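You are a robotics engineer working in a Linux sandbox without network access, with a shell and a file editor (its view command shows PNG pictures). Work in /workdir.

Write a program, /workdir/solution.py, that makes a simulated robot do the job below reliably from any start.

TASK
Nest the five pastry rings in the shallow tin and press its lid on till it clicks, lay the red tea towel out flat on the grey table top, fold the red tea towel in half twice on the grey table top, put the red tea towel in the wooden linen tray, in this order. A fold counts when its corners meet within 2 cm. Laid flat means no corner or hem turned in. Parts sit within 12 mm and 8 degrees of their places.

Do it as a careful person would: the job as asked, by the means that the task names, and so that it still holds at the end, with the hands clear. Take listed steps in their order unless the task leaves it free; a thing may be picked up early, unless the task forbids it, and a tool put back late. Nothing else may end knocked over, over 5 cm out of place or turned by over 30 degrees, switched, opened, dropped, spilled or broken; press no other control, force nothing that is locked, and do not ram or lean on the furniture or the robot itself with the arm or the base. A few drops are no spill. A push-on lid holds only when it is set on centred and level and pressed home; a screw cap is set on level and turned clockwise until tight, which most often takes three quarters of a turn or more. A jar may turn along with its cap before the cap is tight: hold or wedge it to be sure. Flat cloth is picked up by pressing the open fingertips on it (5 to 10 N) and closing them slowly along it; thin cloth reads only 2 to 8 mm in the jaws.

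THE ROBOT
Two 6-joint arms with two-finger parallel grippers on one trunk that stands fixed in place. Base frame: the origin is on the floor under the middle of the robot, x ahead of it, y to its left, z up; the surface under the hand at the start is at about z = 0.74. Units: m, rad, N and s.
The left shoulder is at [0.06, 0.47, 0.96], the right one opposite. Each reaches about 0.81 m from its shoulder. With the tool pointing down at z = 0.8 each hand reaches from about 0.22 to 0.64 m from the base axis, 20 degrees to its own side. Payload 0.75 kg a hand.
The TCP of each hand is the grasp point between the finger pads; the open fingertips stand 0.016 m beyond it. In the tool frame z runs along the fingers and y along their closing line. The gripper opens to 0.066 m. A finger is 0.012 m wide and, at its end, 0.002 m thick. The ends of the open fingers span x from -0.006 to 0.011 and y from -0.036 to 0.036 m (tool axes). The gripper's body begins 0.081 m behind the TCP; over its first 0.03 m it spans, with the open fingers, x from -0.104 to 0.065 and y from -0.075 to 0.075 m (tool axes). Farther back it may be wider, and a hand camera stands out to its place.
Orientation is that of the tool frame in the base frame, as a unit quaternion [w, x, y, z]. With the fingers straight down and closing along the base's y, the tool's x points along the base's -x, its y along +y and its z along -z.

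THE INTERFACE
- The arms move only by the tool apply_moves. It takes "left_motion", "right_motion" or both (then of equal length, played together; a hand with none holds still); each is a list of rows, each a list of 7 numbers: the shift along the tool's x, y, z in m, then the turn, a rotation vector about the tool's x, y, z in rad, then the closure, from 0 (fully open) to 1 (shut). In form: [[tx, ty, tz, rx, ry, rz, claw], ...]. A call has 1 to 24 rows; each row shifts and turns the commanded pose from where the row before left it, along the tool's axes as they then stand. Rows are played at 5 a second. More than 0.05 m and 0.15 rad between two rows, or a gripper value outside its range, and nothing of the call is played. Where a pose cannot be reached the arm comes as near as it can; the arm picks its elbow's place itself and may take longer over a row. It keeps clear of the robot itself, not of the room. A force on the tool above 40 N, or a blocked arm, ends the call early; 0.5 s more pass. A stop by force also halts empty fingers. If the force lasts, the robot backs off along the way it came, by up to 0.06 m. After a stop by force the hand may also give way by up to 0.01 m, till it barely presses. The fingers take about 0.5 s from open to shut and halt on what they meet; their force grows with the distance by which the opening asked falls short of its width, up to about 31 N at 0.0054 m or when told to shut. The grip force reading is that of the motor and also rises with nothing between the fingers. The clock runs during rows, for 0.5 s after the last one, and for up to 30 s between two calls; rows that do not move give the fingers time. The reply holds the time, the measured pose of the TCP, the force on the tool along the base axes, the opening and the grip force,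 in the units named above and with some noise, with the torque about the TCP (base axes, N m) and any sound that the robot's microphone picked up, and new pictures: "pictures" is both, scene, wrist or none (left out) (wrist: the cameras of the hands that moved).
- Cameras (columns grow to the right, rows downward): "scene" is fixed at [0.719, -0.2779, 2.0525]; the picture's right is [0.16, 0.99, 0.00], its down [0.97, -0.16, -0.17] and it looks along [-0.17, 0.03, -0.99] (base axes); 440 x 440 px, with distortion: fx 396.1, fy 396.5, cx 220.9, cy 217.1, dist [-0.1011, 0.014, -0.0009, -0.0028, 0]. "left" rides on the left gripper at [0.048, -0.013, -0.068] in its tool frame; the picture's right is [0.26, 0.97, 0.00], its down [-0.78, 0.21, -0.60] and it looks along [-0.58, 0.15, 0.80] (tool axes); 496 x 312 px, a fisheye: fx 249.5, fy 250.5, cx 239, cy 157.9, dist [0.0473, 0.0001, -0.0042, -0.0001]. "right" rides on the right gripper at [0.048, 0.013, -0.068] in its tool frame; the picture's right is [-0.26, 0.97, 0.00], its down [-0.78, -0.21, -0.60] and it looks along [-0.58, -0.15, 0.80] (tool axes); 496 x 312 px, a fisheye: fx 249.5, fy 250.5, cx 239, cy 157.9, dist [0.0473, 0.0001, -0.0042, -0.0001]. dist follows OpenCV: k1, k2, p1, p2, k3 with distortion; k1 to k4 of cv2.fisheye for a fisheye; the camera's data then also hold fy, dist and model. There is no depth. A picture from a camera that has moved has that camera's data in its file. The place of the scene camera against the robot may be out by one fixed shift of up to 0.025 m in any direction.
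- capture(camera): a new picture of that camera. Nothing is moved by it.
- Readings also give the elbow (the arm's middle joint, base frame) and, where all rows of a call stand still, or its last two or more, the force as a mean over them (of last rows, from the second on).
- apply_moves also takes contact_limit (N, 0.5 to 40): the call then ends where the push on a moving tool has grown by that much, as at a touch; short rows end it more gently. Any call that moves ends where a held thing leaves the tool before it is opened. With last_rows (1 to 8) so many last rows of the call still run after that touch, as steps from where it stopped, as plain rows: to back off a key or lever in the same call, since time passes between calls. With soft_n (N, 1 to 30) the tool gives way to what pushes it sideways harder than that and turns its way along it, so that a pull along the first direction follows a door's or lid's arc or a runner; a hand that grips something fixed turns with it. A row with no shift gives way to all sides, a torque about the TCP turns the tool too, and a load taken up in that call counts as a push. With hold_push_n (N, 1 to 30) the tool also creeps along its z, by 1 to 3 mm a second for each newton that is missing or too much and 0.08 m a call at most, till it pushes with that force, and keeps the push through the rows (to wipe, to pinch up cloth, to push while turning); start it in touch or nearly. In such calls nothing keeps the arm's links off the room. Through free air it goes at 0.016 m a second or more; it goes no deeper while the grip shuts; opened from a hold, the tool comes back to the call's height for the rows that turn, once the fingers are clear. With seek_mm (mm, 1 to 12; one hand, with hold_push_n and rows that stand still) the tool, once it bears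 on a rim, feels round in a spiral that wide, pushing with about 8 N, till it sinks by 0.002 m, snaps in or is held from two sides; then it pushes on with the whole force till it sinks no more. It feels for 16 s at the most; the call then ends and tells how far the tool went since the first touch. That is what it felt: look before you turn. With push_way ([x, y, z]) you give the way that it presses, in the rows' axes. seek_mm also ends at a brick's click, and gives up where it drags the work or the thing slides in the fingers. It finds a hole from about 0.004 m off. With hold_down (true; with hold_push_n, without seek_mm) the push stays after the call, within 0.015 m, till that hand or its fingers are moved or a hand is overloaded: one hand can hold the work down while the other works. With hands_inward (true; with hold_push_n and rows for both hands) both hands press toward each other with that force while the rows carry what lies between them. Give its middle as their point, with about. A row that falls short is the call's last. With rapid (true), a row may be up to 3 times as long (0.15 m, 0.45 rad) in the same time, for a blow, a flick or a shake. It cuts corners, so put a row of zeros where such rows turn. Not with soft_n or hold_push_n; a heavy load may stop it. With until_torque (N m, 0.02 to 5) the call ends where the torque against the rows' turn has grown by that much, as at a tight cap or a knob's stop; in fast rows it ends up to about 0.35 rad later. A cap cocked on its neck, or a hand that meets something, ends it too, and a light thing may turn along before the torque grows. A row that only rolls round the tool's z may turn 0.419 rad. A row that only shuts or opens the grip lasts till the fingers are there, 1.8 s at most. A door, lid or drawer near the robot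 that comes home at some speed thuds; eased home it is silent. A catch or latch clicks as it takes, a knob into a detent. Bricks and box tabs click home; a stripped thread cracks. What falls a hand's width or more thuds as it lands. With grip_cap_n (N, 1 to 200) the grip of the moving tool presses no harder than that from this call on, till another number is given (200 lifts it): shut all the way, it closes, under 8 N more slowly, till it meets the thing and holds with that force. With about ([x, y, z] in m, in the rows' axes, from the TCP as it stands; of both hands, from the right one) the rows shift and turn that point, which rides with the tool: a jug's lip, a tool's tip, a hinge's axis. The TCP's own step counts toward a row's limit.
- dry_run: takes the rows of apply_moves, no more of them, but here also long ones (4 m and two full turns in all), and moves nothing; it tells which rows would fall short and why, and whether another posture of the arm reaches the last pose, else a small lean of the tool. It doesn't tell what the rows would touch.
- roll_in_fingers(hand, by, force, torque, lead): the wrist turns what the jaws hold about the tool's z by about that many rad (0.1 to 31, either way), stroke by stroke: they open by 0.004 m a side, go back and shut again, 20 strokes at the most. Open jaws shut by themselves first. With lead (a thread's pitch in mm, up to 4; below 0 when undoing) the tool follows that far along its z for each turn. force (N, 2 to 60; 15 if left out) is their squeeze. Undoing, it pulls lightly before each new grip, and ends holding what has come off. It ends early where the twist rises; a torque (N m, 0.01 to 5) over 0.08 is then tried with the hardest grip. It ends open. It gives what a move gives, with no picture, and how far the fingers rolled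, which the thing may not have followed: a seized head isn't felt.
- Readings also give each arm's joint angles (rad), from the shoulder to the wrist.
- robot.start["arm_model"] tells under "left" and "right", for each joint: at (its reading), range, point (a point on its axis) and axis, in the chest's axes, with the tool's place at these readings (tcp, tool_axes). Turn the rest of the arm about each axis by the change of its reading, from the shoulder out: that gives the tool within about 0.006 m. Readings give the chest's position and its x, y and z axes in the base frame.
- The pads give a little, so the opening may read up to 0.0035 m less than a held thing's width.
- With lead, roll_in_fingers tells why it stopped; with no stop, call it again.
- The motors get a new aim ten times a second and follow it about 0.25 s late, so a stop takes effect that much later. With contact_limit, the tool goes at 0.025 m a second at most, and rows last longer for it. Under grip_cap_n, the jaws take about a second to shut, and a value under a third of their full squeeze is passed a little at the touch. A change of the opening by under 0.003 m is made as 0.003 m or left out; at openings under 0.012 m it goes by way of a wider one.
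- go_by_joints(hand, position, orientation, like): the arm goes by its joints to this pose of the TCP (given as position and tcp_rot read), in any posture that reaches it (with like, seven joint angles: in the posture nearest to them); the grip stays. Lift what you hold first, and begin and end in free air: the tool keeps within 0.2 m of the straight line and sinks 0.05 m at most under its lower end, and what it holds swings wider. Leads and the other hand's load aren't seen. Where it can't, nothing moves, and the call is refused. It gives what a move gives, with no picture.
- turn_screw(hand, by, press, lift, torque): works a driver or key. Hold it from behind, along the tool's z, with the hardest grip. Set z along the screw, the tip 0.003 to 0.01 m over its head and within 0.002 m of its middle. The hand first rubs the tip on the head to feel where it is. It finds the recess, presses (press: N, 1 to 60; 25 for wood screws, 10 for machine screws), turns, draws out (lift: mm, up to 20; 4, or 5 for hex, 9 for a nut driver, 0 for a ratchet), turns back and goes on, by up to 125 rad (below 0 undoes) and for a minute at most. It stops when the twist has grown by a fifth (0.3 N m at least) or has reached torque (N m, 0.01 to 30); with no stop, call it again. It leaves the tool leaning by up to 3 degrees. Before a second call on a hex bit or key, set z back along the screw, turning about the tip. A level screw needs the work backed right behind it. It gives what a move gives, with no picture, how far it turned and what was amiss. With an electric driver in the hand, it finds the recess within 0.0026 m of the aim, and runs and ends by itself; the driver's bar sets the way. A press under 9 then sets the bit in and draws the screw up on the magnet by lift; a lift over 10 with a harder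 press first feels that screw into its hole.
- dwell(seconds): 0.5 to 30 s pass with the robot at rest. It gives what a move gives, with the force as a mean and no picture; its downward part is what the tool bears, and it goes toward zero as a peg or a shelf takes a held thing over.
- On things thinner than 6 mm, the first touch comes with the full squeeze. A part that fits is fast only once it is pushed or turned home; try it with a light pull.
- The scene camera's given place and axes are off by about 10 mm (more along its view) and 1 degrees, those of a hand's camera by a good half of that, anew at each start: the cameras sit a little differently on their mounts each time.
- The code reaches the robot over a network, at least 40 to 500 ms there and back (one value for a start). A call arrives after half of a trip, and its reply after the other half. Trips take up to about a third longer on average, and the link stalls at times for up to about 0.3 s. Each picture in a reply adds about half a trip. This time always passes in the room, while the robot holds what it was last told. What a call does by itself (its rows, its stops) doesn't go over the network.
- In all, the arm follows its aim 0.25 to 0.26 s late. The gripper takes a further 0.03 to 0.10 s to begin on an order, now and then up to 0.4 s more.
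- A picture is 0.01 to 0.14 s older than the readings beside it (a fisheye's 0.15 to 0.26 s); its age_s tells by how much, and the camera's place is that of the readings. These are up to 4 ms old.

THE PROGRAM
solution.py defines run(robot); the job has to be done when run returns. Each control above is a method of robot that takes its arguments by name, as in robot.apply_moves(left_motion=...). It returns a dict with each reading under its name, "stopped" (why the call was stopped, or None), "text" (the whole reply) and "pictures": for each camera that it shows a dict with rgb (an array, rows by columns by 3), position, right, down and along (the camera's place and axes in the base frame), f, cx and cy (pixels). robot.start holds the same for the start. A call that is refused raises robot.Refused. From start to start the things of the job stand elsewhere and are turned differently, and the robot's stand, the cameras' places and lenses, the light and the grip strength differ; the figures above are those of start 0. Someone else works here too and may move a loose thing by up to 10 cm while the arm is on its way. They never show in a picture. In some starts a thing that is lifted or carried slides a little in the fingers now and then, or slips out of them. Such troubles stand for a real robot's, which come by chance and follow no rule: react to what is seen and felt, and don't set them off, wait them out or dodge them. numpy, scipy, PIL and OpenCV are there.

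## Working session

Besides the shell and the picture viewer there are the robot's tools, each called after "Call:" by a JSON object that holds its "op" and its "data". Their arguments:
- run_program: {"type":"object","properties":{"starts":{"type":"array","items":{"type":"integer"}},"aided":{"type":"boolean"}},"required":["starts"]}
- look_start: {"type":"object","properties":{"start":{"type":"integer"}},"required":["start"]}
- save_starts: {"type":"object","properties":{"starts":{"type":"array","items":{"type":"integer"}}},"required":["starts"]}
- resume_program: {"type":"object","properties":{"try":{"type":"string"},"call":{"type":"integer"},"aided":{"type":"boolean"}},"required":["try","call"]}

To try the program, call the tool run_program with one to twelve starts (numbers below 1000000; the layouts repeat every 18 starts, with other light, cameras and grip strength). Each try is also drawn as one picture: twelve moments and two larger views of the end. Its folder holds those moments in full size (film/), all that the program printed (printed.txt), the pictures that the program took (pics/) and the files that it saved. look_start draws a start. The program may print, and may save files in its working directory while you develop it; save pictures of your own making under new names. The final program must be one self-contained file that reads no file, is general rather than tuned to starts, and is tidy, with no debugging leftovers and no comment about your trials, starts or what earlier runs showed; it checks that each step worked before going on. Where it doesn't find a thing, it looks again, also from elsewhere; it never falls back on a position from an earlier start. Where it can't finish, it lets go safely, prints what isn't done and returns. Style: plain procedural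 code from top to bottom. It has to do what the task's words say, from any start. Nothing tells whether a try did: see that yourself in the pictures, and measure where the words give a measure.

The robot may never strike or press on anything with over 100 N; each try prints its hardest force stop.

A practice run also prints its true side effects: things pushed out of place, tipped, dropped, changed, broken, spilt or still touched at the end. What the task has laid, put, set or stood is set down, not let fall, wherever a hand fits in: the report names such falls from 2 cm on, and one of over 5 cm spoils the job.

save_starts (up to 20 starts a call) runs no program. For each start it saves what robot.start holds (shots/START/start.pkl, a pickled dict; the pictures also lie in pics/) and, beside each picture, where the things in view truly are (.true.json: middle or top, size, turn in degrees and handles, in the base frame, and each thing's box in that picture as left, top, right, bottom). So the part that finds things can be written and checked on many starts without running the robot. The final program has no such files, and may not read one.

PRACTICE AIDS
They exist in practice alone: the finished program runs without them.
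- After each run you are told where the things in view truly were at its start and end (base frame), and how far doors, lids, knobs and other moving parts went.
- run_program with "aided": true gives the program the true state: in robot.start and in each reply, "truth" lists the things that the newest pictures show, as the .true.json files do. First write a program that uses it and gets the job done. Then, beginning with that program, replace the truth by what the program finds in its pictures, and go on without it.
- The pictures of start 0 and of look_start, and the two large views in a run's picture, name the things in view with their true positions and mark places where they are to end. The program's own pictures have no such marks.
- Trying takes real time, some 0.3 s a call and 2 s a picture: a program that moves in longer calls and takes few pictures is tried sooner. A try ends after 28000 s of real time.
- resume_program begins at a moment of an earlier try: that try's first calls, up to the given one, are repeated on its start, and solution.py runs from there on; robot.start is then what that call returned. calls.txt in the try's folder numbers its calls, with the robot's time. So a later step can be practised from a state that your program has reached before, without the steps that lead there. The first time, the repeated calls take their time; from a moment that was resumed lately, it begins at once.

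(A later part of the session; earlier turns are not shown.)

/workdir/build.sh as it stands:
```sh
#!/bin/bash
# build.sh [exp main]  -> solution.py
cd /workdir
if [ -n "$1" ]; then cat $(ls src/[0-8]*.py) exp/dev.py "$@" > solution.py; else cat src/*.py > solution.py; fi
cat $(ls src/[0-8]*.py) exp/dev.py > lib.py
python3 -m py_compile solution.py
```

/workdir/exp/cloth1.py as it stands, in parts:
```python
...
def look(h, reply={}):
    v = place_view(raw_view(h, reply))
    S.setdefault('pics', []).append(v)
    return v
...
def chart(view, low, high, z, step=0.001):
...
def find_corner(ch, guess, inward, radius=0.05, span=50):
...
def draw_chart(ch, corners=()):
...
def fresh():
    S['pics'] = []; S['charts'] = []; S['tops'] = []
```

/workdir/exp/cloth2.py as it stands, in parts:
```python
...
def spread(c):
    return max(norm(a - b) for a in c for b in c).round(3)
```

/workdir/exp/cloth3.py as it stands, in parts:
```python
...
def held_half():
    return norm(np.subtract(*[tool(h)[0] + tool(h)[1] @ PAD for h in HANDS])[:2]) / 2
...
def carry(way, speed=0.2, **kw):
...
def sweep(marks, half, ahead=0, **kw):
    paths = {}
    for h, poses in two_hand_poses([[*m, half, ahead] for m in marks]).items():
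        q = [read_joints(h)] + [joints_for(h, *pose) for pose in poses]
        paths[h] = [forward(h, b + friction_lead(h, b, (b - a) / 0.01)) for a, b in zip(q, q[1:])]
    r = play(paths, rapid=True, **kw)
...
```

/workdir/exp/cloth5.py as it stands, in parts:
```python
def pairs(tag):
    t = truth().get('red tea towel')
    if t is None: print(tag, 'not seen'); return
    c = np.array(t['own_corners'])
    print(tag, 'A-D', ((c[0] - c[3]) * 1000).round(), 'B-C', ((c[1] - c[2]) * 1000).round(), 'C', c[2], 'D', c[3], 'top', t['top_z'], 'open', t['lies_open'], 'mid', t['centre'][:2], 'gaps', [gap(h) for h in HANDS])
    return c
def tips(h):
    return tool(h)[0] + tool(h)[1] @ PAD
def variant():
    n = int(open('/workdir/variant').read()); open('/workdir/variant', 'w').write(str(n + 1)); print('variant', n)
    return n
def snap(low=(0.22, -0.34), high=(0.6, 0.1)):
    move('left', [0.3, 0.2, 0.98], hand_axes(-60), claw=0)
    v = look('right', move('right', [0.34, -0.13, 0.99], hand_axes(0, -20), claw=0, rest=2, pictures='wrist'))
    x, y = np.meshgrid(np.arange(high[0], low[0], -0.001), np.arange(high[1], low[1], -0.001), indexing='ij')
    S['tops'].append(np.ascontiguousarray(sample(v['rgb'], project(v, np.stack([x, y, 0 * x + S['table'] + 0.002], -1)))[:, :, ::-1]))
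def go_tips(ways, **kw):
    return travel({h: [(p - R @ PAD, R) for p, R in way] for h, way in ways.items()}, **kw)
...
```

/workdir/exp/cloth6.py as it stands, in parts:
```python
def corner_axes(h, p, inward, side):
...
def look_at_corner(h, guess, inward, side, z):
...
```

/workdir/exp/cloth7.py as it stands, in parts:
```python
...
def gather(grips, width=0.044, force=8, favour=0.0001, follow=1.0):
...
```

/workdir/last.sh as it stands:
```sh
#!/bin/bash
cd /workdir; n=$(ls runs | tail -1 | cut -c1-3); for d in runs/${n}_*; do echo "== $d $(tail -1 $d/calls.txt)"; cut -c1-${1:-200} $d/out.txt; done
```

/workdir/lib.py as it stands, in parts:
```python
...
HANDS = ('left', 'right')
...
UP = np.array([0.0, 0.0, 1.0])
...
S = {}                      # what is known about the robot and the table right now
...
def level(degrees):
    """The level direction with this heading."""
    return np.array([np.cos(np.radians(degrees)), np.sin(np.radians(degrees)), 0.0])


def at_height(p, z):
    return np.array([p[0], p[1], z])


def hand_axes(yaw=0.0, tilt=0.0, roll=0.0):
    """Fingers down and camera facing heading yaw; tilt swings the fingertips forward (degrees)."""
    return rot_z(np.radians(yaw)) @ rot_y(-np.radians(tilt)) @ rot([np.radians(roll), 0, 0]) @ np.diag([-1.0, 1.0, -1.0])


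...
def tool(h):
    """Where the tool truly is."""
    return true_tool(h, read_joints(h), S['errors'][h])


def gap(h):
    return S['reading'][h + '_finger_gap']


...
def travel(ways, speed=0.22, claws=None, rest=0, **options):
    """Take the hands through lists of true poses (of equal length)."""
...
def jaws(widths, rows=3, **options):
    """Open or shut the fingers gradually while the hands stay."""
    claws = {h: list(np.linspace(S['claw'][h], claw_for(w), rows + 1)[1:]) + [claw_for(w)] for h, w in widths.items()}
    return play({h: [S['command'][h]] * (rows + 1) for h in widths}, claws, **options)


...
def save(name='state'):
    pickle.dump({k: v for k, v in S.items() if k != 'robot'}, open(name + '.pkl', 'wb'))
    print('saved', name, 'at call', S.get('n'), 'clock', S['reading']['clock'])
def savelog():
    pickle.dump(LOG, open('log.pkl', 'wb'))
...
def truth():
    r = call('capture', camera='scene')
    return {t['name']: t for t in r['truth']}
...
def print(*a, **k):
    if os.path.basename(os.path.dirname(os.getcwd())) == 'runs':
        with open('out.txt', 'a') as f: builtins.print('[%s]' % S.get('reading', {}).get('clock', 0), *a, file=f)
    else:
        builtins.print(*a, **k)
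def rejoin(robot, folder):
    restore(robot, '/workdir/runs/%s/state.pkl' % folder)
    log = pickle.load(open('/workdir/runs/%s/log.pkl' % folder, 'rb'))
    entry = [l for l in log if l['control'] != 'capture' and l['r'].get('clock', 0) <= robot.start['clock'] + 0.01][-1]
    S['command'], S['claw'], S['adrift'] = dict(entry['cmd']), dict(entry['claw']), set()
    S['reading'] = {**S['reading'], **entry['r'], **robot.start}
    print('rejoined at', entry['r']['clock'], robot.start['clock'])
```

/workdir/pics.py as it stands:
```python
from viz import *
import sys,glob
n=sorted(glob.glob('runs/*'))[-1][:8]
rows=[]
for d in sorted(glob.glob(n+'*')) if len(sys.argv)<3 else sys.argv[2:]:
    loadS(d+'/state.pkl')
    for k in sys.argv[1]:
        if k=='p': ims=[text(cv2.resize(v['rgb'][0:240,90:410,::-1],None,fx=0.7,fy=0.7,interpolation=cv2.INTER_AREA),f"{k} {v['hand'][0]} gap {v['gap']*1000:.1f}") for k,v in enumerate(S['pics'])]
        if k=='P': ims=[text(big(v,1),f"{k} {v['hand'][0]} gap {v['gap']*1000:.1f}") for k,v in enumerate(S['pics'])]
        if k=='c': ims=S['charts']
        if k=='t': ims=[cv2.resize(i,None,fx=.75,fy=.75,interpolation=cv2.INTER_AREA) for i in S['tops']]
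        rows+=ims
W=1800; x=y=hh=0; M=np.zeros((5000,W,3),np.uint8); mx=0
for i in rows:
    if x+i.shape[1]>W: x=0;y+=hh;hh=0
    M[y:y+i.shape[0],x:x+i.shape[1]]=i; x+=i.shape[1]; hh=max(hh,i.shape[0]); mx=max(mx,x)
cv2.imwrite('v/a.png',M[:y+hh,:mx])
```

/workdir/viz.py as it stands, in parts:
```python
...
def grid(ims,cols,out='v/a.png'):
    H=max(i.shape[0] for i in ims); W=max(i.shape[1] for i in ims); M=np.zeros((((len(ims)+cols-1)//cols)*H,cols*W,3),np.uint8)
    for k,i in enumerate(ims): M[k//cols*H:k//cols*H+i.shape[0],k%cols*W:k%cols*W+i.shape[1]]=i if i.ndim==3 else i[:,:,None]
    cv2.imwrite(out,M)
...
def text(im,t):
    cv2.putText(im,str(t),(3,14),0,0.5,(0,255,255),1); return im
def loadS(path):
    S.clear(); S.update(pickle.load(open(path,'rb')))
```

```bash
cd /workdir && ./last.sh 260; python3 pics.py pct
```

```text
== runs/054_start7 207 388.1 s apply_moves
[307.2] rejoined at 307.2 307.2
[307.2] variant 0
[313.0] corner (array([0.527 , 0.0516, 0.75  ]), np.float64(-182.2491795346225), np.float64(-90.01172197693202), np.float64(0.9131015494753749))
[313.0] corner axes left [0.5075 0.0329 0.745 ] -136 15 0.1
[317.5] corner (array([0.2803, 0.057 , 0.745 ]), np.float64(-98.34508645164885), np.float64(0.04695827738571151), np.float64(0.9377858737456816))
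[317.5] corner axes right [0.298  0.0366 0.745 ] -49 0 0.16
[335.5] rock left first -0.72 want -1.26 got -1.34 [0.7459 0.7493] [0.7489 0.747 ] 3 off [ 4.6 -4.4  1.7] [-7.3, 7.3, 12.2] [-0.3, 0.25, 0.08]
[335.5] rock right first -0.53 want -0.98 got -1.04 [0.7443 0.7468] [0.7476 0.7452] 3 off [ 2.7  3.4 -0.1] [-4.5, -9.4, 9.7] [0.08, -0.08, 0.07]
[339.7] shut left 0.0034 6.4 inner finger moved -1.4
[339.7] shut right 0.0038 6.6 inner finger moved 0.2
[345.5] pinched A-D [-23.  -4.  18.] B-C [2. 5. 2.] C [ 0.275 -0.293  0.741] D [0.317 0.02  0.783] top 0.817 open 0.48 mid [0.4, -0.127] gaps [0.0025, 0.0029]
[345.5] [-0.0246 -0.0073  0.0144] [-0.0016 -0.0033 -0.0036]
[345.5] 0.08953858836142482
[345.5] least slack [np.float64(0.12), np.float64(0.15)]
[356.4] carried [array([-0.002, -0.003,  0.001]), array([-0.002,  0.001, -0.002])] [0.0025, 0.0027]
[356.4] hang A-D [  9. -20.  19.] B-C [5. 5. 2.] C [ 0.316 -0.251  0.765] D [ 0.264 -0.221  1.067] top 1.101 open 0.09 mid [0.287, -0.129] gaps [0.0025, 0.0027]
[356.4] [[ 0.273 -0.241  1.086]
 [ 0.321 -0.246  0.767]
 [ 0.316 -0.251  0.765]
 [ 0.264 -0.221  1.067]]
[356.4] saved hang at call 209 clock 356.4
[356.4] least slack [np.float64(0.1), np.float64(0.48)]
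[360.7] half laid A-D [  9. -21.  20.] B-C [ 5. 16. -3.] C [ 0.319 -0.254  0.744] D [ 0.471 -0.221  0.897] top 0.926 open 0.29 mid [0.44, -0.131] gaps [0.0025, 0.0029]
[360.7] [[ 0.48  -0.242  0.917]
 [ 0.324 -0.238  0.741]
 [ 0.319 -0.254  0.744]
 [ 0.471 -0.221  0.897]]
[360.7] least slack [np.float64(0.14), np.float64(0.72)]
[364.0] carried [array([-0.003, -0.003,  0.001]), array([-0.   ,  0.004,  0.002])] [0.0025, 0.0029]
[364.0] near A-D [ 10. -20.  20.] B-C [ 6. 17. -3.] C [ 0.318 -0.255  0.744] D [ 0.395 -0.224  0.829] top 0.86 open 0.28 mid [0.416, -0.133] gaps [0.0025, 0.0029]
[364.0] saved near at call 211 clock 364.0
[364.0] left bottom corner (array([0.3063, 0.0003, 0.748 ]), np.float64(-91.33860295314571), np.float64(-2.1906780139370814), np.float64(0.7649268413285741))
[364.0] right bottom corner (array([ 0.3331, -0.2492,  0.745 ]), np.float64(-5.734567417277698), np.float64(80.43514264354121), np.float64(0.6314966015066583)) [[ 0.324 -0.238  0.741]
 [ 0.318 -0.255  0.744]]
[369.1] over A-D [  9. -21.  20.] B-C [ 2. 15. -7.] C [ 0.323 -0.254  0.748] D [ 0.346 -0.217  0.765] top 0.797 open 0.25 mid [0.387, -0.124] gaps [0.0025, 0.0029]
[369.1] [[ 0.355 -0.238  0.785]
 [ 0.325 -0.239  0.741]
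 [ 0.323 -0.254  0.748]
 [ 0.346 -0.217  0.765]]
[375.0] fold 2 A-D [  2. -25.  15.] B-C [ 1. 16.  0.] C [ 0.324 -0.255  0.741] D [ 0.319 -0.229  0.747] top 0.771 open 0.26 mid [0.386, -0.125] gaps [0.0504, 0.0497]
[375.0] [[ 0.321 -0.254  0.762]
 [ 0.325 -0.239  0.741]
 [ 0.324 -0.255  0.741]
 [ 0.319 -0.229  0.747]] 0.029
[388.1] saved state at call 217 clock 388.1
```

View /workdir/v/a.png

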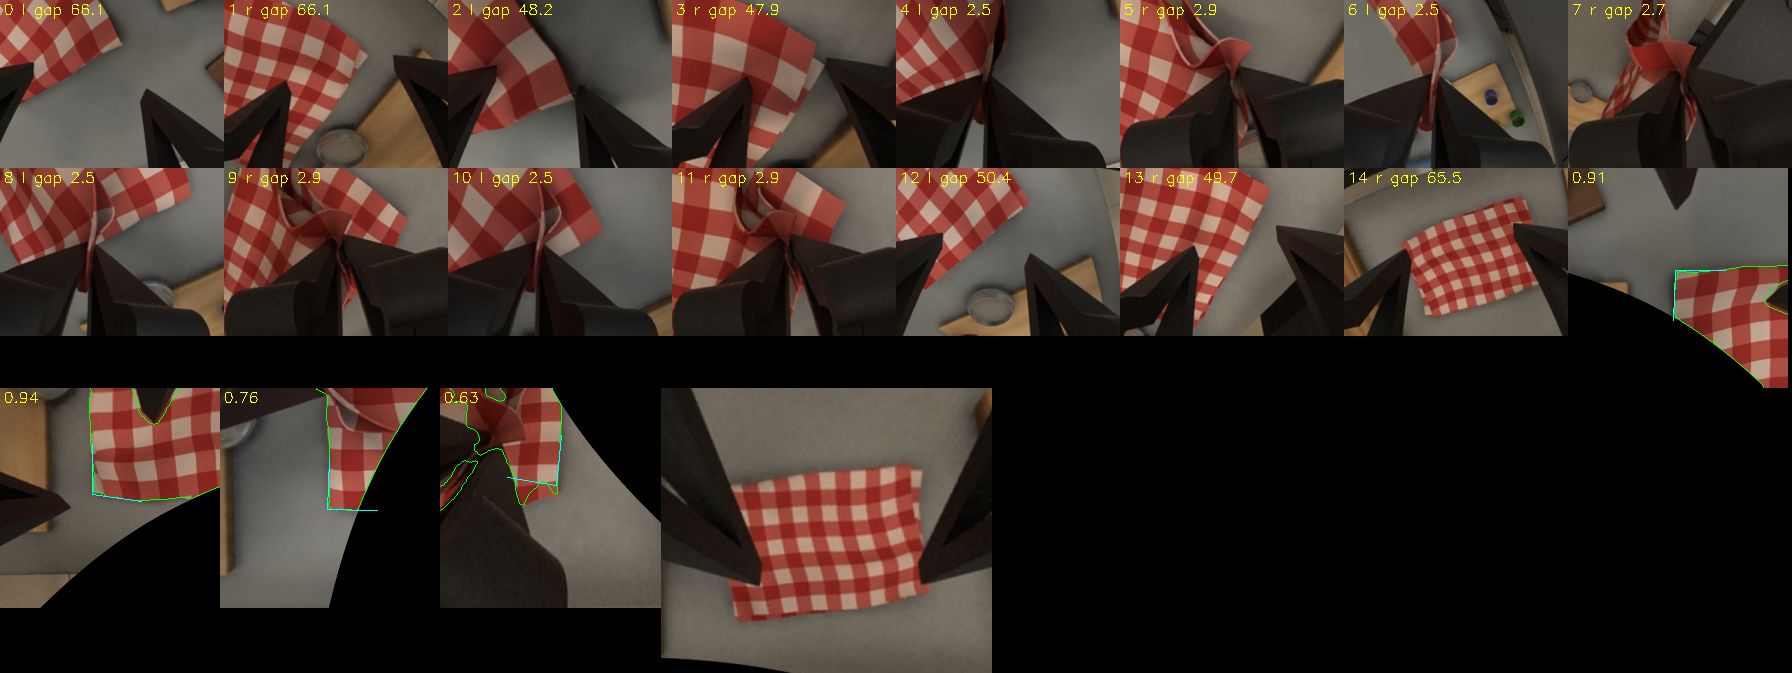

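Call:
{"op": "resume_program", "data": {"try": "047_start7", "call": 159, "aided": true}}

```text
start 7: the program ran to its end; ended at 389 s after 48 calls; force stops 0; side effects: none; picture: runs/055_start7/film.png
truly, at the start (base frame, m): shallow tin middle [0.401, 0.094, 0.759], turned -3.0 degrees; purple pastry ring middle [0.465, 0.269, 0.767], turned 14.0 degrees; blue pastry ring middle [0.29, 0.167, 0.767], turned -96.0 degrees; green pastry ring middle [0.25, 0.262, 0.767], turned -18.0 degrees; yellow pastry ring middle [0.323, 0.269, 0.767], turned -131.0 degrees; red pastry ring middle [0.487, 0.156, 0.767], turned 73.0 degrees; deep tin lid middle [0.595, 0.187, 0.775], turned 37.0 degrees; red tea towel middle [0.437, -0.121, 0.757], its own corners [[0.315, -0.047, 0.77], [0.35, -0.241, 0.741], [0.578, -0.209, 0.755], [0.561, -0.054, 0.741]], 25% lying open; grey table top top [0.598, -0.123, 0.74], turned -90.0 degrees; linen tray top [0.422, -0.475, 0.746], turned -81.0 degrees; pastry board middle [0.378, 0.187, 0.746], turned -90.0 degrees; wooden coaster middle [0.614, 0.172, 0.744], turned -68.0 degrees; wooden linen tray middle [0.422, -0.475, 0.757], turned -81.0 degrees; blue washing tub middle [0.632, 0.391, 0.772], turned -90.0 degrees
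truly, at the end (base frame, m): shallow tin middle [0.401, 0.094, 0.759], turned -3.0 degrees; purple pastry ring middle [0.465, 0.269, 0.767], turned 14.0 degrees; blue pastry ring middle [0.29, 0.167, 0.767], turned -96.0 degrees; green pastry ring middle [0.25, 0.262, 0.767], turned -18.0 degrees; yellow pastry ring middle [0.323, 0.269, 0.767], turned -131.0 degrees; red pastry ring middle [0.487, 0.156, 0.767], turned 73.0 degrees; deep tin lid middle [0.595, 0.187, 0.775], turned 37.0 degrees; red tea towel middle [0.371, -0.093, 0.748], its own corners [[0.316, -0.217, 0.764], [0.334, -0.211, 0.744], [0.328, -0.205, 0.741], [0.306, -0.208, 0.767]], 25% lying open; grey table top top [0.598, -0.123, 0.74], turned -90.0 degrees; linen tray top [0.422, -0.475, 0.746], turned -81.0 degrees; pastry board middle [0.378, 0.187, 0.746], turned -90.0 degrees; wooden coaster middle [0.614, 0.172, 0.744], turned -68.0 degrees; wooden linen tray middle [0.422, -0.475, 0.757], turned -81.0 degrees; blue washing tub middle [0.632, 0.391, 0.772], turned -90.0 degrees
```

```bash
cd /workdir && ./last.sh 200 | grep -v -e slack -e saved -e carried; python3 - <<'E'
from viz import *
ims=[]
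for d in ('054','055'):
    loadS(f'runs/{d}_start7/state.pkl')
    for k in (3,5,7,11,13):
        v=S['pics'][k]; ims.append(text(cv2.resize(v['rgb'][10:230,160:370,::-1],None,fx=1.7,fy=1.7,interpolation=cv2.INTER_CUBIC),f'{d} {k}'))
grid(ims,5)
E
```

```text
== runs/055_start7 207 388.7 s apply_moves
[307.2] rejoined at 307.2 307.2
[307.2] variant 1
[313.0] corner (array([0.527 , 0.0516, 0.75  ]), np.float64(-182.2491795346225), np.float64(-90.01172197693202), np.float64(0.9131015494753749))
[313.0] corner axes left [0.5126 0.0377 0.745 ] -136 15 0.1
[317.6] corner (array([0.2801, 0.0562, 0.745 ]), np.float64(-98.02096379795293), np.float64(1.6886782478622697), np.float64(0.935209118284022))
[317.6] corner axes right [0.2934 0.0413 0.745 ] -48 0 0.15
[335.8] rock left first -0.76 want -1.49 got -1.49 [0.7461 0.7496] [0.7492 0.7475] 3 off [ 7.  -6.6  1.9] [-7.5, 6.5, 11.5] [-0.28, 0.14, 0.01]
[335.8] rock right first -0.74 want -2.21 got -2.45 [0.7434 0.7467] [0.7475 0.7456] 3 off [ 2.9  3.9 -0.5] [-4.6, -12.1, 8.7] [0.13, 0.03, 0.1]
[340.0] shut left 0.0074 18.2 inner finger moved -3.1
[340.0] shut right 0.0032 8.0 inner finger moved -1.3
[345.9] pinched A-D [-18.  -7.   1.] B-C [2. 4. 2.] C [ 0.277 -0.287  0.741] D [0.303 0.019 0.793] top 0.81 open 0.48 mid [0.402, -0.123] gaps [0.007, 0.0025]
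[345.9] [-0.0269 -0.0144  0.0114] [-0.0089 -0.0074  0.0104]
[345.9] 0.0980876516436094
[356.9] hang A-D [16. -3. -1.] B-C [ 1. -3.  1.] C [ 0.299 -0.211  0.741] D [ 0.273 -0.231  1.082] top 1.096 open 0.09 mid [0.274, -0.113] gaps [0.0029, 0.0025]
[356.9] [[ 0.289 -0.234  1.081]
 [ 0.3   -0.214  0.742]
 [ 0.299 -0.211  0.741]
 [ 0.273 -0.231  1.082]]
[361.1] half laid A-D [17. -5. -1.] B-C [ 5. -6.  3.] C [ 0.326 -0.206  0.741] D [ 0.478 -0.232  0.908] top 0.923 open 0.28 mid [0.415, -0.113] gaps [0.0029, 0.0025]
[361.1] [[ 0.495 -0.237  0.907]
 [ 0.331 -0.212  0.744]
 [ 0.326 -0.206  0.741]
 [ 0.478 -0.232  0.908]]
[364.4] near A-D [17. -4. -1.] B-C [ 6. -6.  2.] C [ 0.327 -0.205  0.741] D [ 0.409 -0.197  0.843] top 0.854 open 0.28 mid [0.398, -0.095] gaps [0.0029, 0.0025]
[364.4] left bottom corner (array([0.3078, 0.0549, 0.748 ]), np.float64(-124.10774249095746), np.float64(-19.44094725617512), np.float64(0.7809728521367333))
[364.4] right bottom corner (array([ 0.3415, -0.2136,  0.745 ]), np.float64(-0.6427710444523889), np.float64(86.97729405732485), np.float64(0.6497853080823065)) [[ 0.333 -0.211  0.743]
 [ 0.327 -0.205  0.741]]
[369.7] over A-D [16. -6. -1.] B-C [ 6. -6.  3.] C [ 0.328 -0.205  0.741] D [ 0.364 -0.19   0.779] top 0.793 open 0.24 mid [0.372, -0.093] gaps [0.0029, 0.0025]
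[369.7] [[ 0.38  -0.196  0.778]
 [ 0.334 -0.211  0.744]
 [ 0.328 -0.205  0.741]
 [ 0.364 -0.19   0.779]]
[375.6] fold 2 A-D [10. -9. -3.] B-C [ 6. -6.  3.] C [ 0.328 -0.205  0.741] D [ 0.306 -0.208  0.767] top 0.781 open 0.25 mid [0.371, -0.093] gaps [0.0497, 0.0502]
[375.6] [[ 0.316 -0.217  0.764]
 [ 0.334 -0.211  0.744]
 [ 0.328 -0.205  0.741]
 [ 0.306 -0.208  0.767]] 0.036
```

View /workdir/v/a.png

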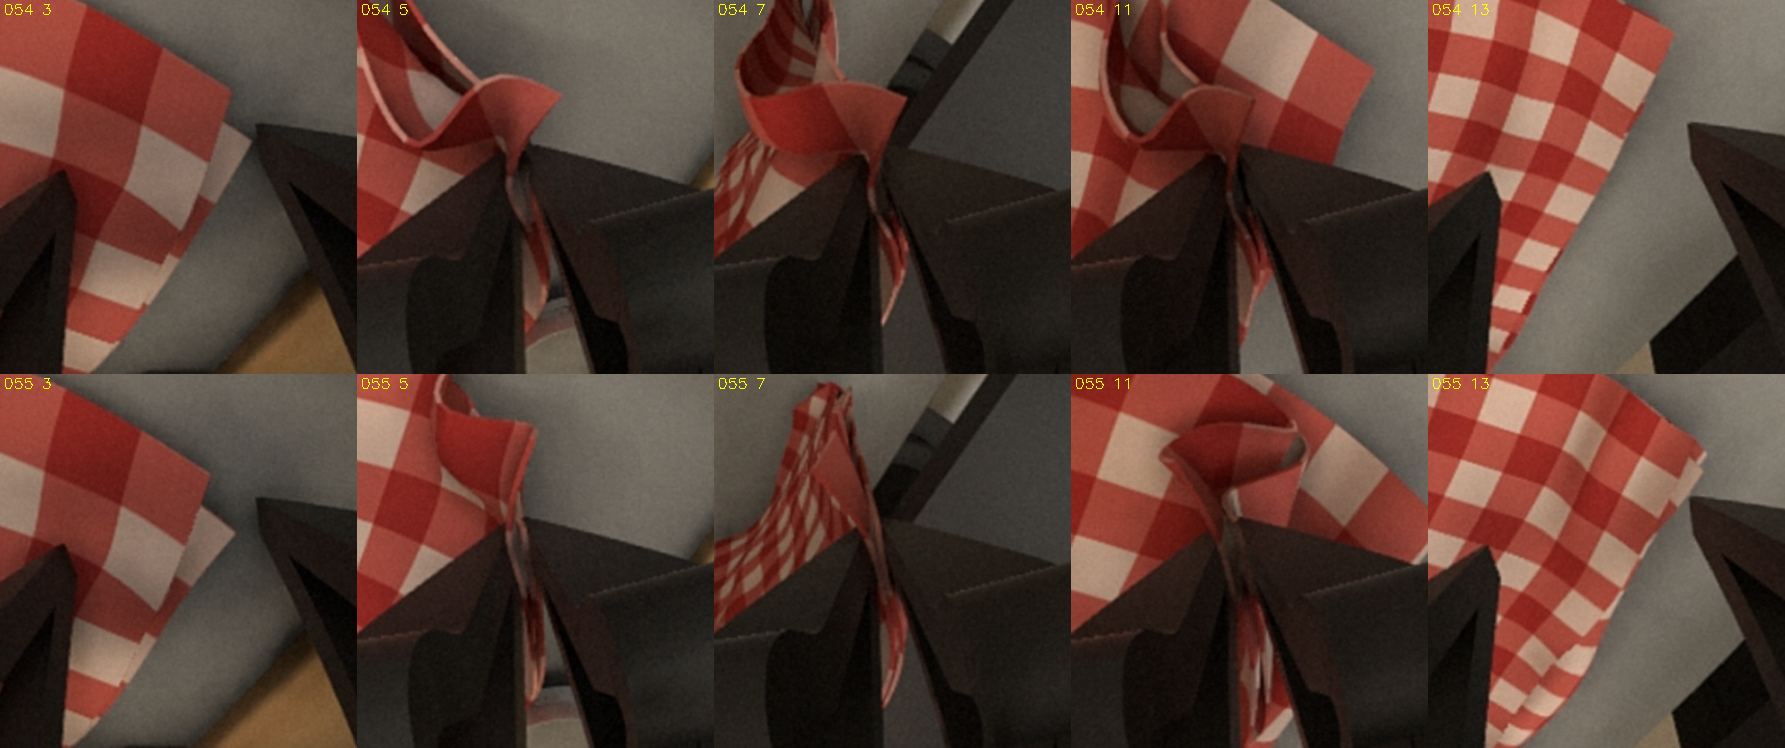

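```bash
cd /workdir && python3 - <<'E'
from viz import *
loadS('runs/055_start7/state.pkl')
ims=[text(cv2.resize(S['pics'][k]['rgb'][:,:,::-1],None,fx=1.2,fy=1.2,interpolation=cv2.INTER_CUBIC),k) for k in (4,6,8,10,12,14)]
grid(ims,3)
E
ls runs/055_start7/film runs/055_start7/pics | head -60
```

```text
runs/055_start7/film:
00_304s.png
01_308s.png
02_326s.png
03_346s.png
04_347s.png
05_357s.png
06_357s.png
07_361s.png
08_365s.png
09_370s.png
10_376s.png
11_389s.png

runs/055_start7/pics:
201_right.json
201_right.png
202_scene.json
202_scene.png
204_left.json
204_left.png
205_right.json
205_right.png
219_left.json
219_left.png
220_right.json
220_right.png
226_left.json
226_left.png
227_right.json
227_right.png
228_scene.json
228_scene.png
231_scene.json
231_scene.png
232_left.json
232_left.png
233_right.json
233_right.png
235_scene.json
235_scene.png
237_scene.json
237_scene.png
238_left.json
238_left.png
239_right.json
239_right.png
241_scene.json
241_scene.png
242_left.json
242_left.png
243_right.json
243_right.png
246_scene.json
246_scene.png
247_left.json
247_left.png
248_right.json
248_right.png
251_right.json
```

View /workdir/v/a.png

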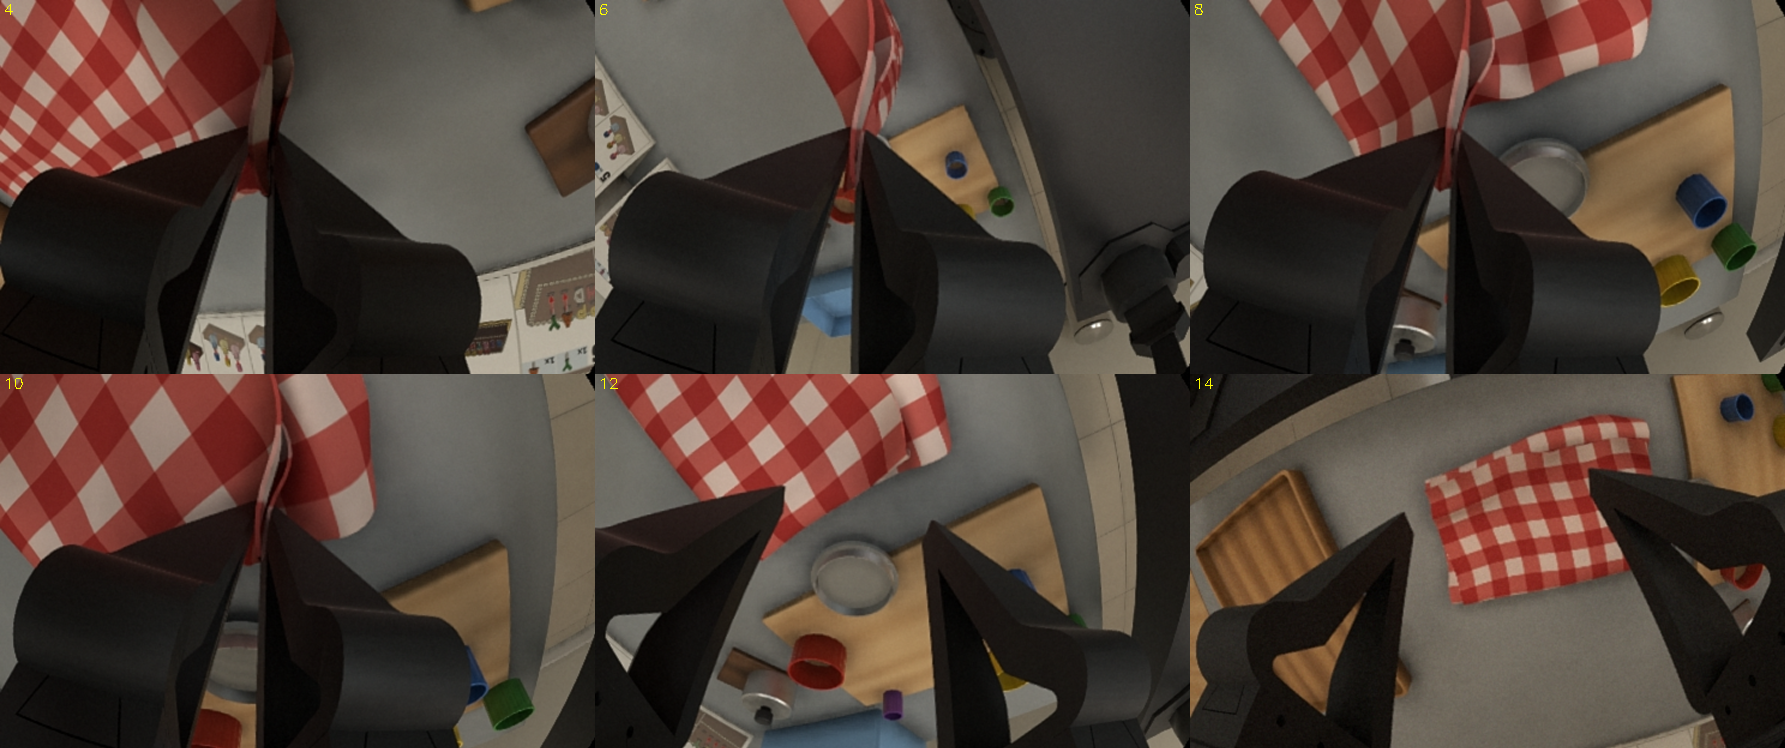

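View /workdir/runs/055_start7/film.png

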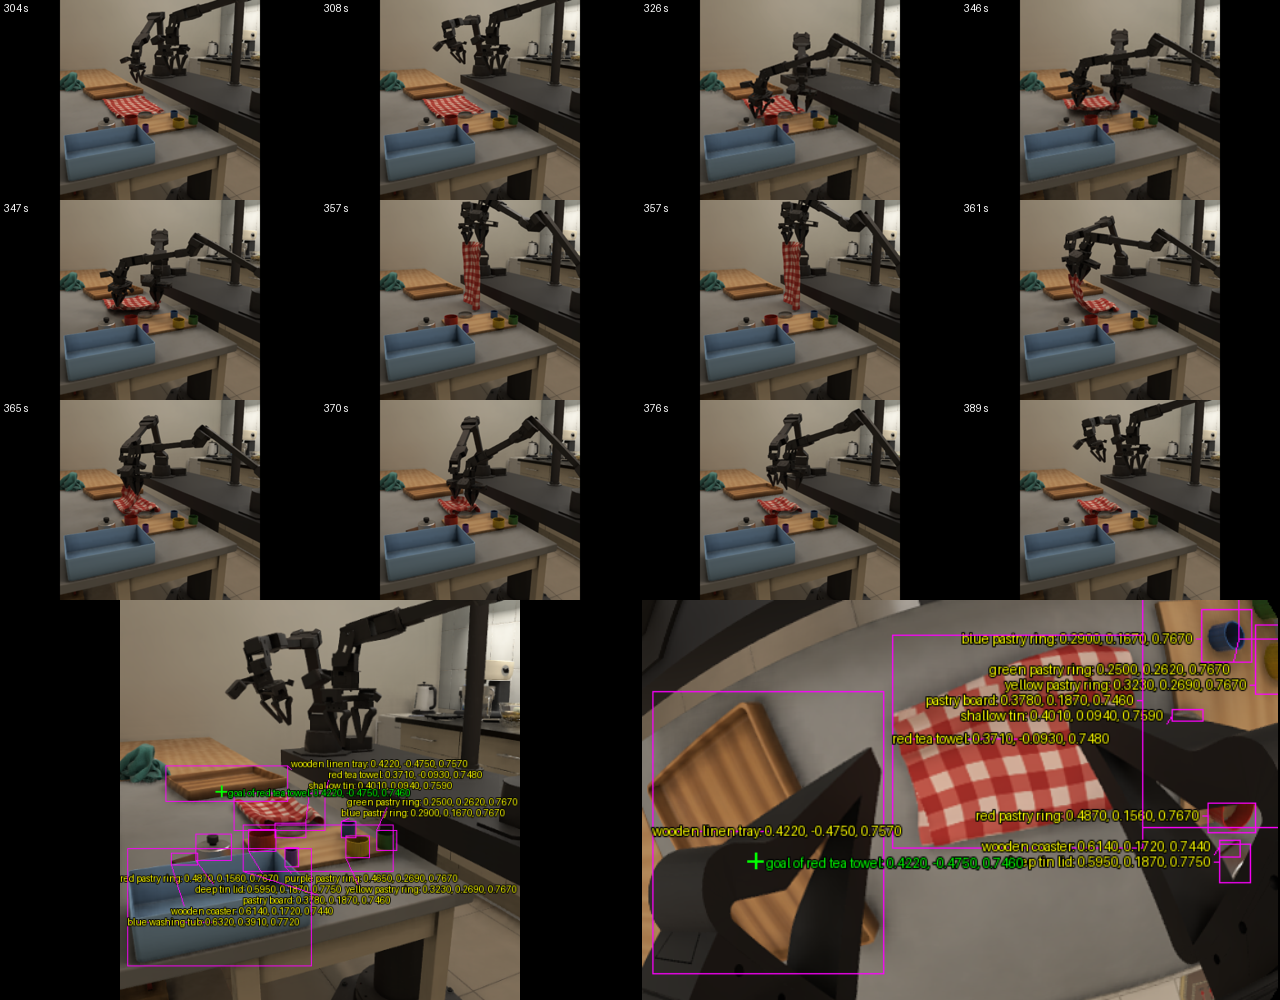

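```bash
cd /workdir
cat > exp/e33.py <<'E'
def run(robot):
    rejoin(robot, '047_start7'); fresh(); n = variant()
    z = S['table'] = 0.742; y = -0.12
    t = truth()['red tea towel']; c = np.array(t['own_corners'])
    travel({'left': [(np.array([0.48, 0.1, 0.9]), hand_axes(-45))], 'right': [(np.array([0.28, -0.05, 0.9]), hand_axes(-45))]})
    grips = {}; width = 0.048
    for h, guess, inward, side in (('left', np.array([0.52, 0.05, z]), -135, 90), ('right', at_height(c[0], z), -45, 90)):
        corner, a, b, score = look_at_corner(h, guess, inward, side, z + (0.008 if h == 'left' else 0.003))
        d = (a + b) / 2
        inset = 0.003 if h == 'left' else -0.004
        p = at_height(corner, z + 0.003) + (inset + width / 2) * level(d)
        if h == 'right': p += level(d - 90) * (0.0, 0.006, -0.006)[n]
        grips[h] = (p, corner_axes(h, p, d, side), level(d))
    S['facing'] = {'left': 45, 'right': 135}
    gather(grips, width, follow=1.25); look('left'); look('right')
    c = pairs('pinched'); print(c[0] - tips('right'), c[3] - tips('right'))
    half = held_half(); print(half)
    if min(gap(h) for h in HANDS) < 0.001: save(); savelog(); return
    half = 0.102
    m = (tips('left') + tips('right')) / 2
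    carry([((m[0], -0.02, z + 0.15), half, -90), ((m[0], -0.06, z + 0.41), half, -85), ((0.33, y, z + 0.41), half, 0), ((0.27, y, z + 0.38), half, 0), ((0.27, y, z + 0.36), half, 0)], rest=14)
    c = pairs('hang'); print(c.tolist()); look('left'); look('right'); save('hang')
    sweep([(0.27 + d, y, z + u) for d, u in ((0.02, .35), (0.05, .335), (0.08, .31), (.12, .272), (.16, .23), (.2, .19), (.24, .15), (.265, .128), (.275, .12))], half, 0)
    c = pairs('half laid'); print(c.tolist())
    x = c[1:3, 0].mean(); y = c[1:3, 1].mean() + 0.003 + 0.122
    carry([((x + 0.16, y, z + 0.13), half, 0), ((x + 0.08, y, z + 0.09), half, 0)], speed=0.15, rest=1)
    c = pairs('near'); look('left'); look('right'); save('near')
    guess = tips('left') + [-0.08, 0.025, -0.09]
    ch = chart(S['pics'][-2], guess - 0.11, guess + 0.11, z + 0.006); k = find_corner(ch, guess, -45); draw_chart(ch, [k]); print('left bottom corner', k)
    goal = {'right': at_height(c[1:3].mean(0), 0.767) + [0.031, 0.026, 0]}
    goal['left'] = goal['right'] + [k[0][0] + 0.025 - goal['right'][0], 2 * half, 0.002]
    R = {h: hand_axes(S['facing'][h]) for h in HANDS}
    go_tips({h: [(goal[h] + [0.008, 0, 0.025], R[h]), (goal[h], R[h])] for h in HANDS}, speed=0.08, rest=1)
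    c = pairs('over'); print(c.tolist()); look('left'); look('right')
    jaws({h: 0.05 for h in HANDS}, rows=3)
    travel({h: [(tool(h)[0] + 0.08 * UP, tool(h)[1])] for h in HANDS}, speed=0.12)
    c = pairs('fold 2'); print(c.tolist(), spread(c)); look('left'); look('right'); snap()
    save(); savelog()
E
echo 0 > variant; ./build.sh exp/cloth[1-7].py exp/view.py exp/e33.py
```

```text
(no output)
```

Call:
{"op": "resume_program", "data": {"try": "047_start7", "call": 159, "aided": true}}

```text
start 7: the program crashed; ended at 353 s after 30 calls; force stops 0; side effects: gingham is still touched; picture: runs/056_start7/film.png
truly, at the start (base frame, m): shallow tin middle [0.401, 0.094, 0.759], turned -3.0 degrees; purple pastry ring middle [0.465, 0.269, 0.767], turned 14.0 degrees; blue pastry ring middle [0.29, 0.167, 0.767], turned -96.0 degrees; green pastry ring middle [0.25, 0.262, 0.767], turned -18.0 degrees; yellow pastry ring middle [0.323, 0.269, 0.767], turned -131.0 degrees; red pastry ring middle [0.487, 0.156, 0.767], turned 73.0 degrees; deep tin lid middle [0.595, 0.187, 0.775], turned 37.0 degrees; red tea towel middle [0.437, -0.121, 0.757], its own corners [[0.315, -0.047, 0.77], [0.35, -0.241, 0.741], [0.578, -0.209, 0.755], [0.561, -0.054, 0.741]], 25% lying open; grey table top top [0.598, -0.123, 0.74], turned -90.0 degrees; linen tray top [0.422, -0.475, 0.746], turned -81.0 degrees; pastry board middle [0.378, 0.187, 0.746], turned -90.0 degrees; wooden coaster middle [0.614, 0.172, 0.744], turned -68.0 degrees; wooden linen tray middle [0.422, -0.475, 0.757], turned -81.0 degrees; blue washing tub middle [0.632, 0.391, 0.772], turned -90.0 degrees
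truly, at the end (base frame, m): shallow tin middle [0.401, 0.094, 0.759], turned -3.0 degrees; purple pastry ring middle [0.465, 0.269, 0.767], turned 14.0 degrees; blue pastry ring middle [0.29, 0.167, 0.767], turned -96.0 degrees; green pastry ring middle [0.25, 0.262, 0.767], turned -18.0 degrees; yellow pastry ring middle [0.323, 0.269, 0.767], turned -131.0 degrees; red pastry ring middle [0.487, 0.156, 0.767], turned 73.0 degrees; deep tin lid middle [0.595, 0.187, 0.775], turned 37.0 degrees; red tea towel middle [0.439, -0.073, 0.929], its own corners [[0.293, -0.083, 1.069], [0.389, -0.096, 0.743], [0.387, -0.097, 0.741], [0.3, -0.06, 1.066]], 11% lying open; grey table top top [0.598, -0.123, 0.74], turned -90.0 degrees; linen tray top [0.422, -0.475, 0.746], turned -81.0 degrees; pastry board middle [0.378, 0.187, 0.746], turned -90.0 degrees; wooden coaster middle [0.614, 0.172, 0.744], turned -68.0 degrees
Traceback (most recent call last):
  File "solution.py", line 1005, in run
    sweep([(0.27 + d, y, z + u) for d, u in ((0.02, .35), (0.05, .335), (0.08, .31), (.12, .272), (.16, .23), (.2, .19), (.24, .15), (.265, .128), (.275, .12))], half, 0)
    ~~~~~^^^^^^^^^^^^^^^^^^^^^^^^^^^^^^^^^^^^^^^^^^^^^^^^^^^^^^^^^^^^^^^^^^^^^^^^^^^^^^^^^^^^^^^^^^^^^^^^^^^^^^^^^^^^^^^^^^^^^^^^^^^^^^^^^^^^^^^^^^^^^^^^^^^^^^^^^^^^^^^^^
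  File "solution.py", line 837, in sweep
    r = play(paths, rapid=True, **kw)
  File "solution.py", line 183, in play
    reply = call('apply_moves', **motions, **options)
  File "solution.py", line 500, in call
    reply = _call(control, **arguments)
  File "solution.py", line 162, in call
    reply = getattr(S['robot'], control)(**arguments)
Refused: row 1 steps farther than a row can; nothing moved
```

Call:
{"op": "resume_program", "data": {"try": "047_start7", "call": 159, "aided": true}}

```text
start 7: the program ran to its end; ended at 388 s after 46 calls; force stops 0; side effects: none; picture: runs/057_start7/film.png
truly, at the start (base frame, m): shallow tin middle [0.401, 0.094, 0.759], turned -3.0 degrees; purple pastry ring middle [0.465, 0.269, 0.767], turned 14.0 degrees; blue pastry ring middle [0.29, 0.167, 0.767], turned -96.0 degrees; green pastry ring middle [0.25, 0.262, 0.767], turned -18.0 degrees; yellow pastry ring middle [0.323, 0.269, 0.767], turned -131.0 degrees; red pastry ring middle [0.487, 0.156, 0.767], turned 73.0 degrees; deep tin lid middle [0.595, 0.187, 0.775], turned 37.0 degrees; red tea towel middle [0.437, -0.121, 0.757], its own corners [[0.315, -0.047, 0.77], [0.35, -0.241, 0.741], [0.578, -0.209, 0.755], [0.561, -0.054, 0.741]], 25% lying open; grey table top top [0.598, -0.123, 0.74], turned -90.0 degrees; linen tray top [0.422, -0.475, 0.746], turned -81.0 degrees; pastry board middle [0.378, 0.187, 0.746], turned -90.0 degrees; wooden coaster middle [0.614, 0.172, 0.744], turned -68.0 degrees; wooden linen tray middle [0.422, -0.475, 0.757], turned -81.0 degrees; blue washing tub middle [0.632, 0.391, 0.772], turned -90.0 degrees
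truly, at the end (base frame, m): shallow tin middle [0.401, 0.094, 0.759], turned -3.0 degrees; purple pastry ring middle [0.465, 0.269, 0.767], turned 14.0 degrees; blue pastry ring middle [0.29, 0.167, 0.767], turned -96.0 degrees; green pastry ring middle [0.25, 0.262, 0.767], turned -18.0 degrees; yellow pastry ring middle [0.323, 0.269, 0.767], turned -131.0 degrees; red pastry ring middle [0.487, 0.156, 0.767], turned 73.0 degrees; deep tin lid middle [0.595, 0.187, 0.775], turned 37.0 degrees; red tea towel middle [0.424, -0.096, 0.747], its own corners [[0.344, -0.215, 0.747], [0.373, -0.235, 0.748], [0.312, -0.202, 0.742], [0.34, -0.198, 0.746]], 29% lying open; grey table top top [0.598, -0.123, 0.74], turned -90.0 degrees; linen tray top [0.422, -0.475, 0.746], turned -81.0 degrees; pastry board middle [0.378, 0.187, 0.746], turned -90.0 degrees; wooden coaster middle [0.614, 0.172, 0.744], turned -68.0 degrees; wooden linen tray middle [0.422, -0.475, 0.757], turned -81.0 degrees; blue washing tub middle [0.632, 0.391, 0.772], turned -90.0 degrees
```

Call:
{"op": "resume_program", "data": {"try": "047_start7", "call": 159, "aided": true}}

```text
start 7: the program crashed; ended at 352 s after 30 calls; force stops 0; side effects: gingham is still touched; picture: runs/058_start7/film.png
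truly, at the start (base frame, m): shallow tin middle [0.401, 0.094, 0.759], turned -3.0 degrees; purple pastry ring middle [0.465, 0.269, 0.767], turned 14.0 degrees; blue pastry ring middle [0.29, 0.167, 0.767], turned -96.0 degrees; green pastry ring middle [0.25, 0.262, 0.767], turned -18.0 degrees; yellow pastry ring middle [0.323, 0.269, 0.767], turned -131.0 degrees; red pastry ring middle [0.487, 0.156, 0.767], turned 73.0 degrees; deep tin lid middle [0.595, 0.187, 0.775], turned 37.0 degrees; red tea towel middle [0.437, -0.121, 0.757], its own corners [[0.315, -0.047, 0.77], [0.35, -0.241, 0.741], [0.578, -0.209, 0.755], [0.561, -0.054, 0.741]], 25% lying open; grey table top top [0.598, -0.123, 0.74], turned -90.0 degrees; linen tray top [0.422, -0.475, 0.746], turned -81.0 degrees; pastry board middle [0.378, 0.187, 0.746], turned -90.0 degrees; wooden coaster middle [0.614, 0.172, 0.744], turned -68.0 degrees; wooden linen tray middle [0.422, -0.475, 0.757], turned -81.0 degrees; blue washing tub middle [0.632, 0.391, 0.772], turned -90.0 degrees
truly, at the end (base frame, m): shallow tin middle [0.401, 0.094, 0.759], turned -3.0 degrees; purple pastry ring middle [0.465, 0.269, 0.767], turned 14.0 degrees; blue pastry ring middle [0.29, 0.167, 0.767], turned -96.0 degrees; green pastry ring middle [0.25, 0.262, 0.767], turned -18.0 degrees; yellow pastry ring middle [0.323, 0.269, 0.767], turned -131.0 degrees; red pastry ring middle [0.487, 0.156, 0.767], turned 73.0 degrees; deep tin lid middle [0.595, 0.187, 0.775], turned 37.0 degrees; red tea towel middle [0.427, -0.082, 0.915], its own corners [[0.291, -0.071, 1.073], [0.352, -0.125, 0.744], [0.352, -0.129, 0.741], [0.306, -0.06, 1.058]], 12% lying open; grey table top top [0.598, -0.123, 0.74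], turned -90.0 degrees; linen tray top [0.422, -0.475, 0.746], turned -81.0 degrees; pastry board middle [0.378, 0.187, 0.746], turned -90.0 degrees; wooden coaster middle [0.614, 0.172, 0.744], turned -68.0 degrees
Traceback (most recent call last):
  File "solution.py", line 1005, in run
    sweep([(0.27 + d, y, z + u) for d, u in ((0.02, .35), (0.05, .335), (0.08, .31), (.12, .272), (.16, .23), (.2, .19), (.24, .15), (.265, .128), (.275, .12))], half, 0)
    ~~~~~^^^^^^^^^^^^^^^^^^^^^^^^^^^^^^^^^^^^^^^^^^^^^^^^^^^^^^^^^^^^^^^^^^^^^^^^^^^^^^^^^^^^^^^^^^^^^^^^^^^^^^^^^^^^^^^^^^^^^^^^^^^^^^^^^^^^^^^^^^^^^^^^^^^^^^^^^^^^^^^^^
  File "solution.py", line 837, in sweep
    r = play(paths, rapid=True, **kw)
  File "solution.py", line 183, in play
    reply = call('apply_moves', **motions, **options)
  File "solution.py", line 500, in call
    reply = _call(control, **arguments)
  File "solution.py", line 162, in call
    reply = getattr(S['robot'], control)(**arguments)
Refused: row 1 steps farther than a row can; nothing moved
```

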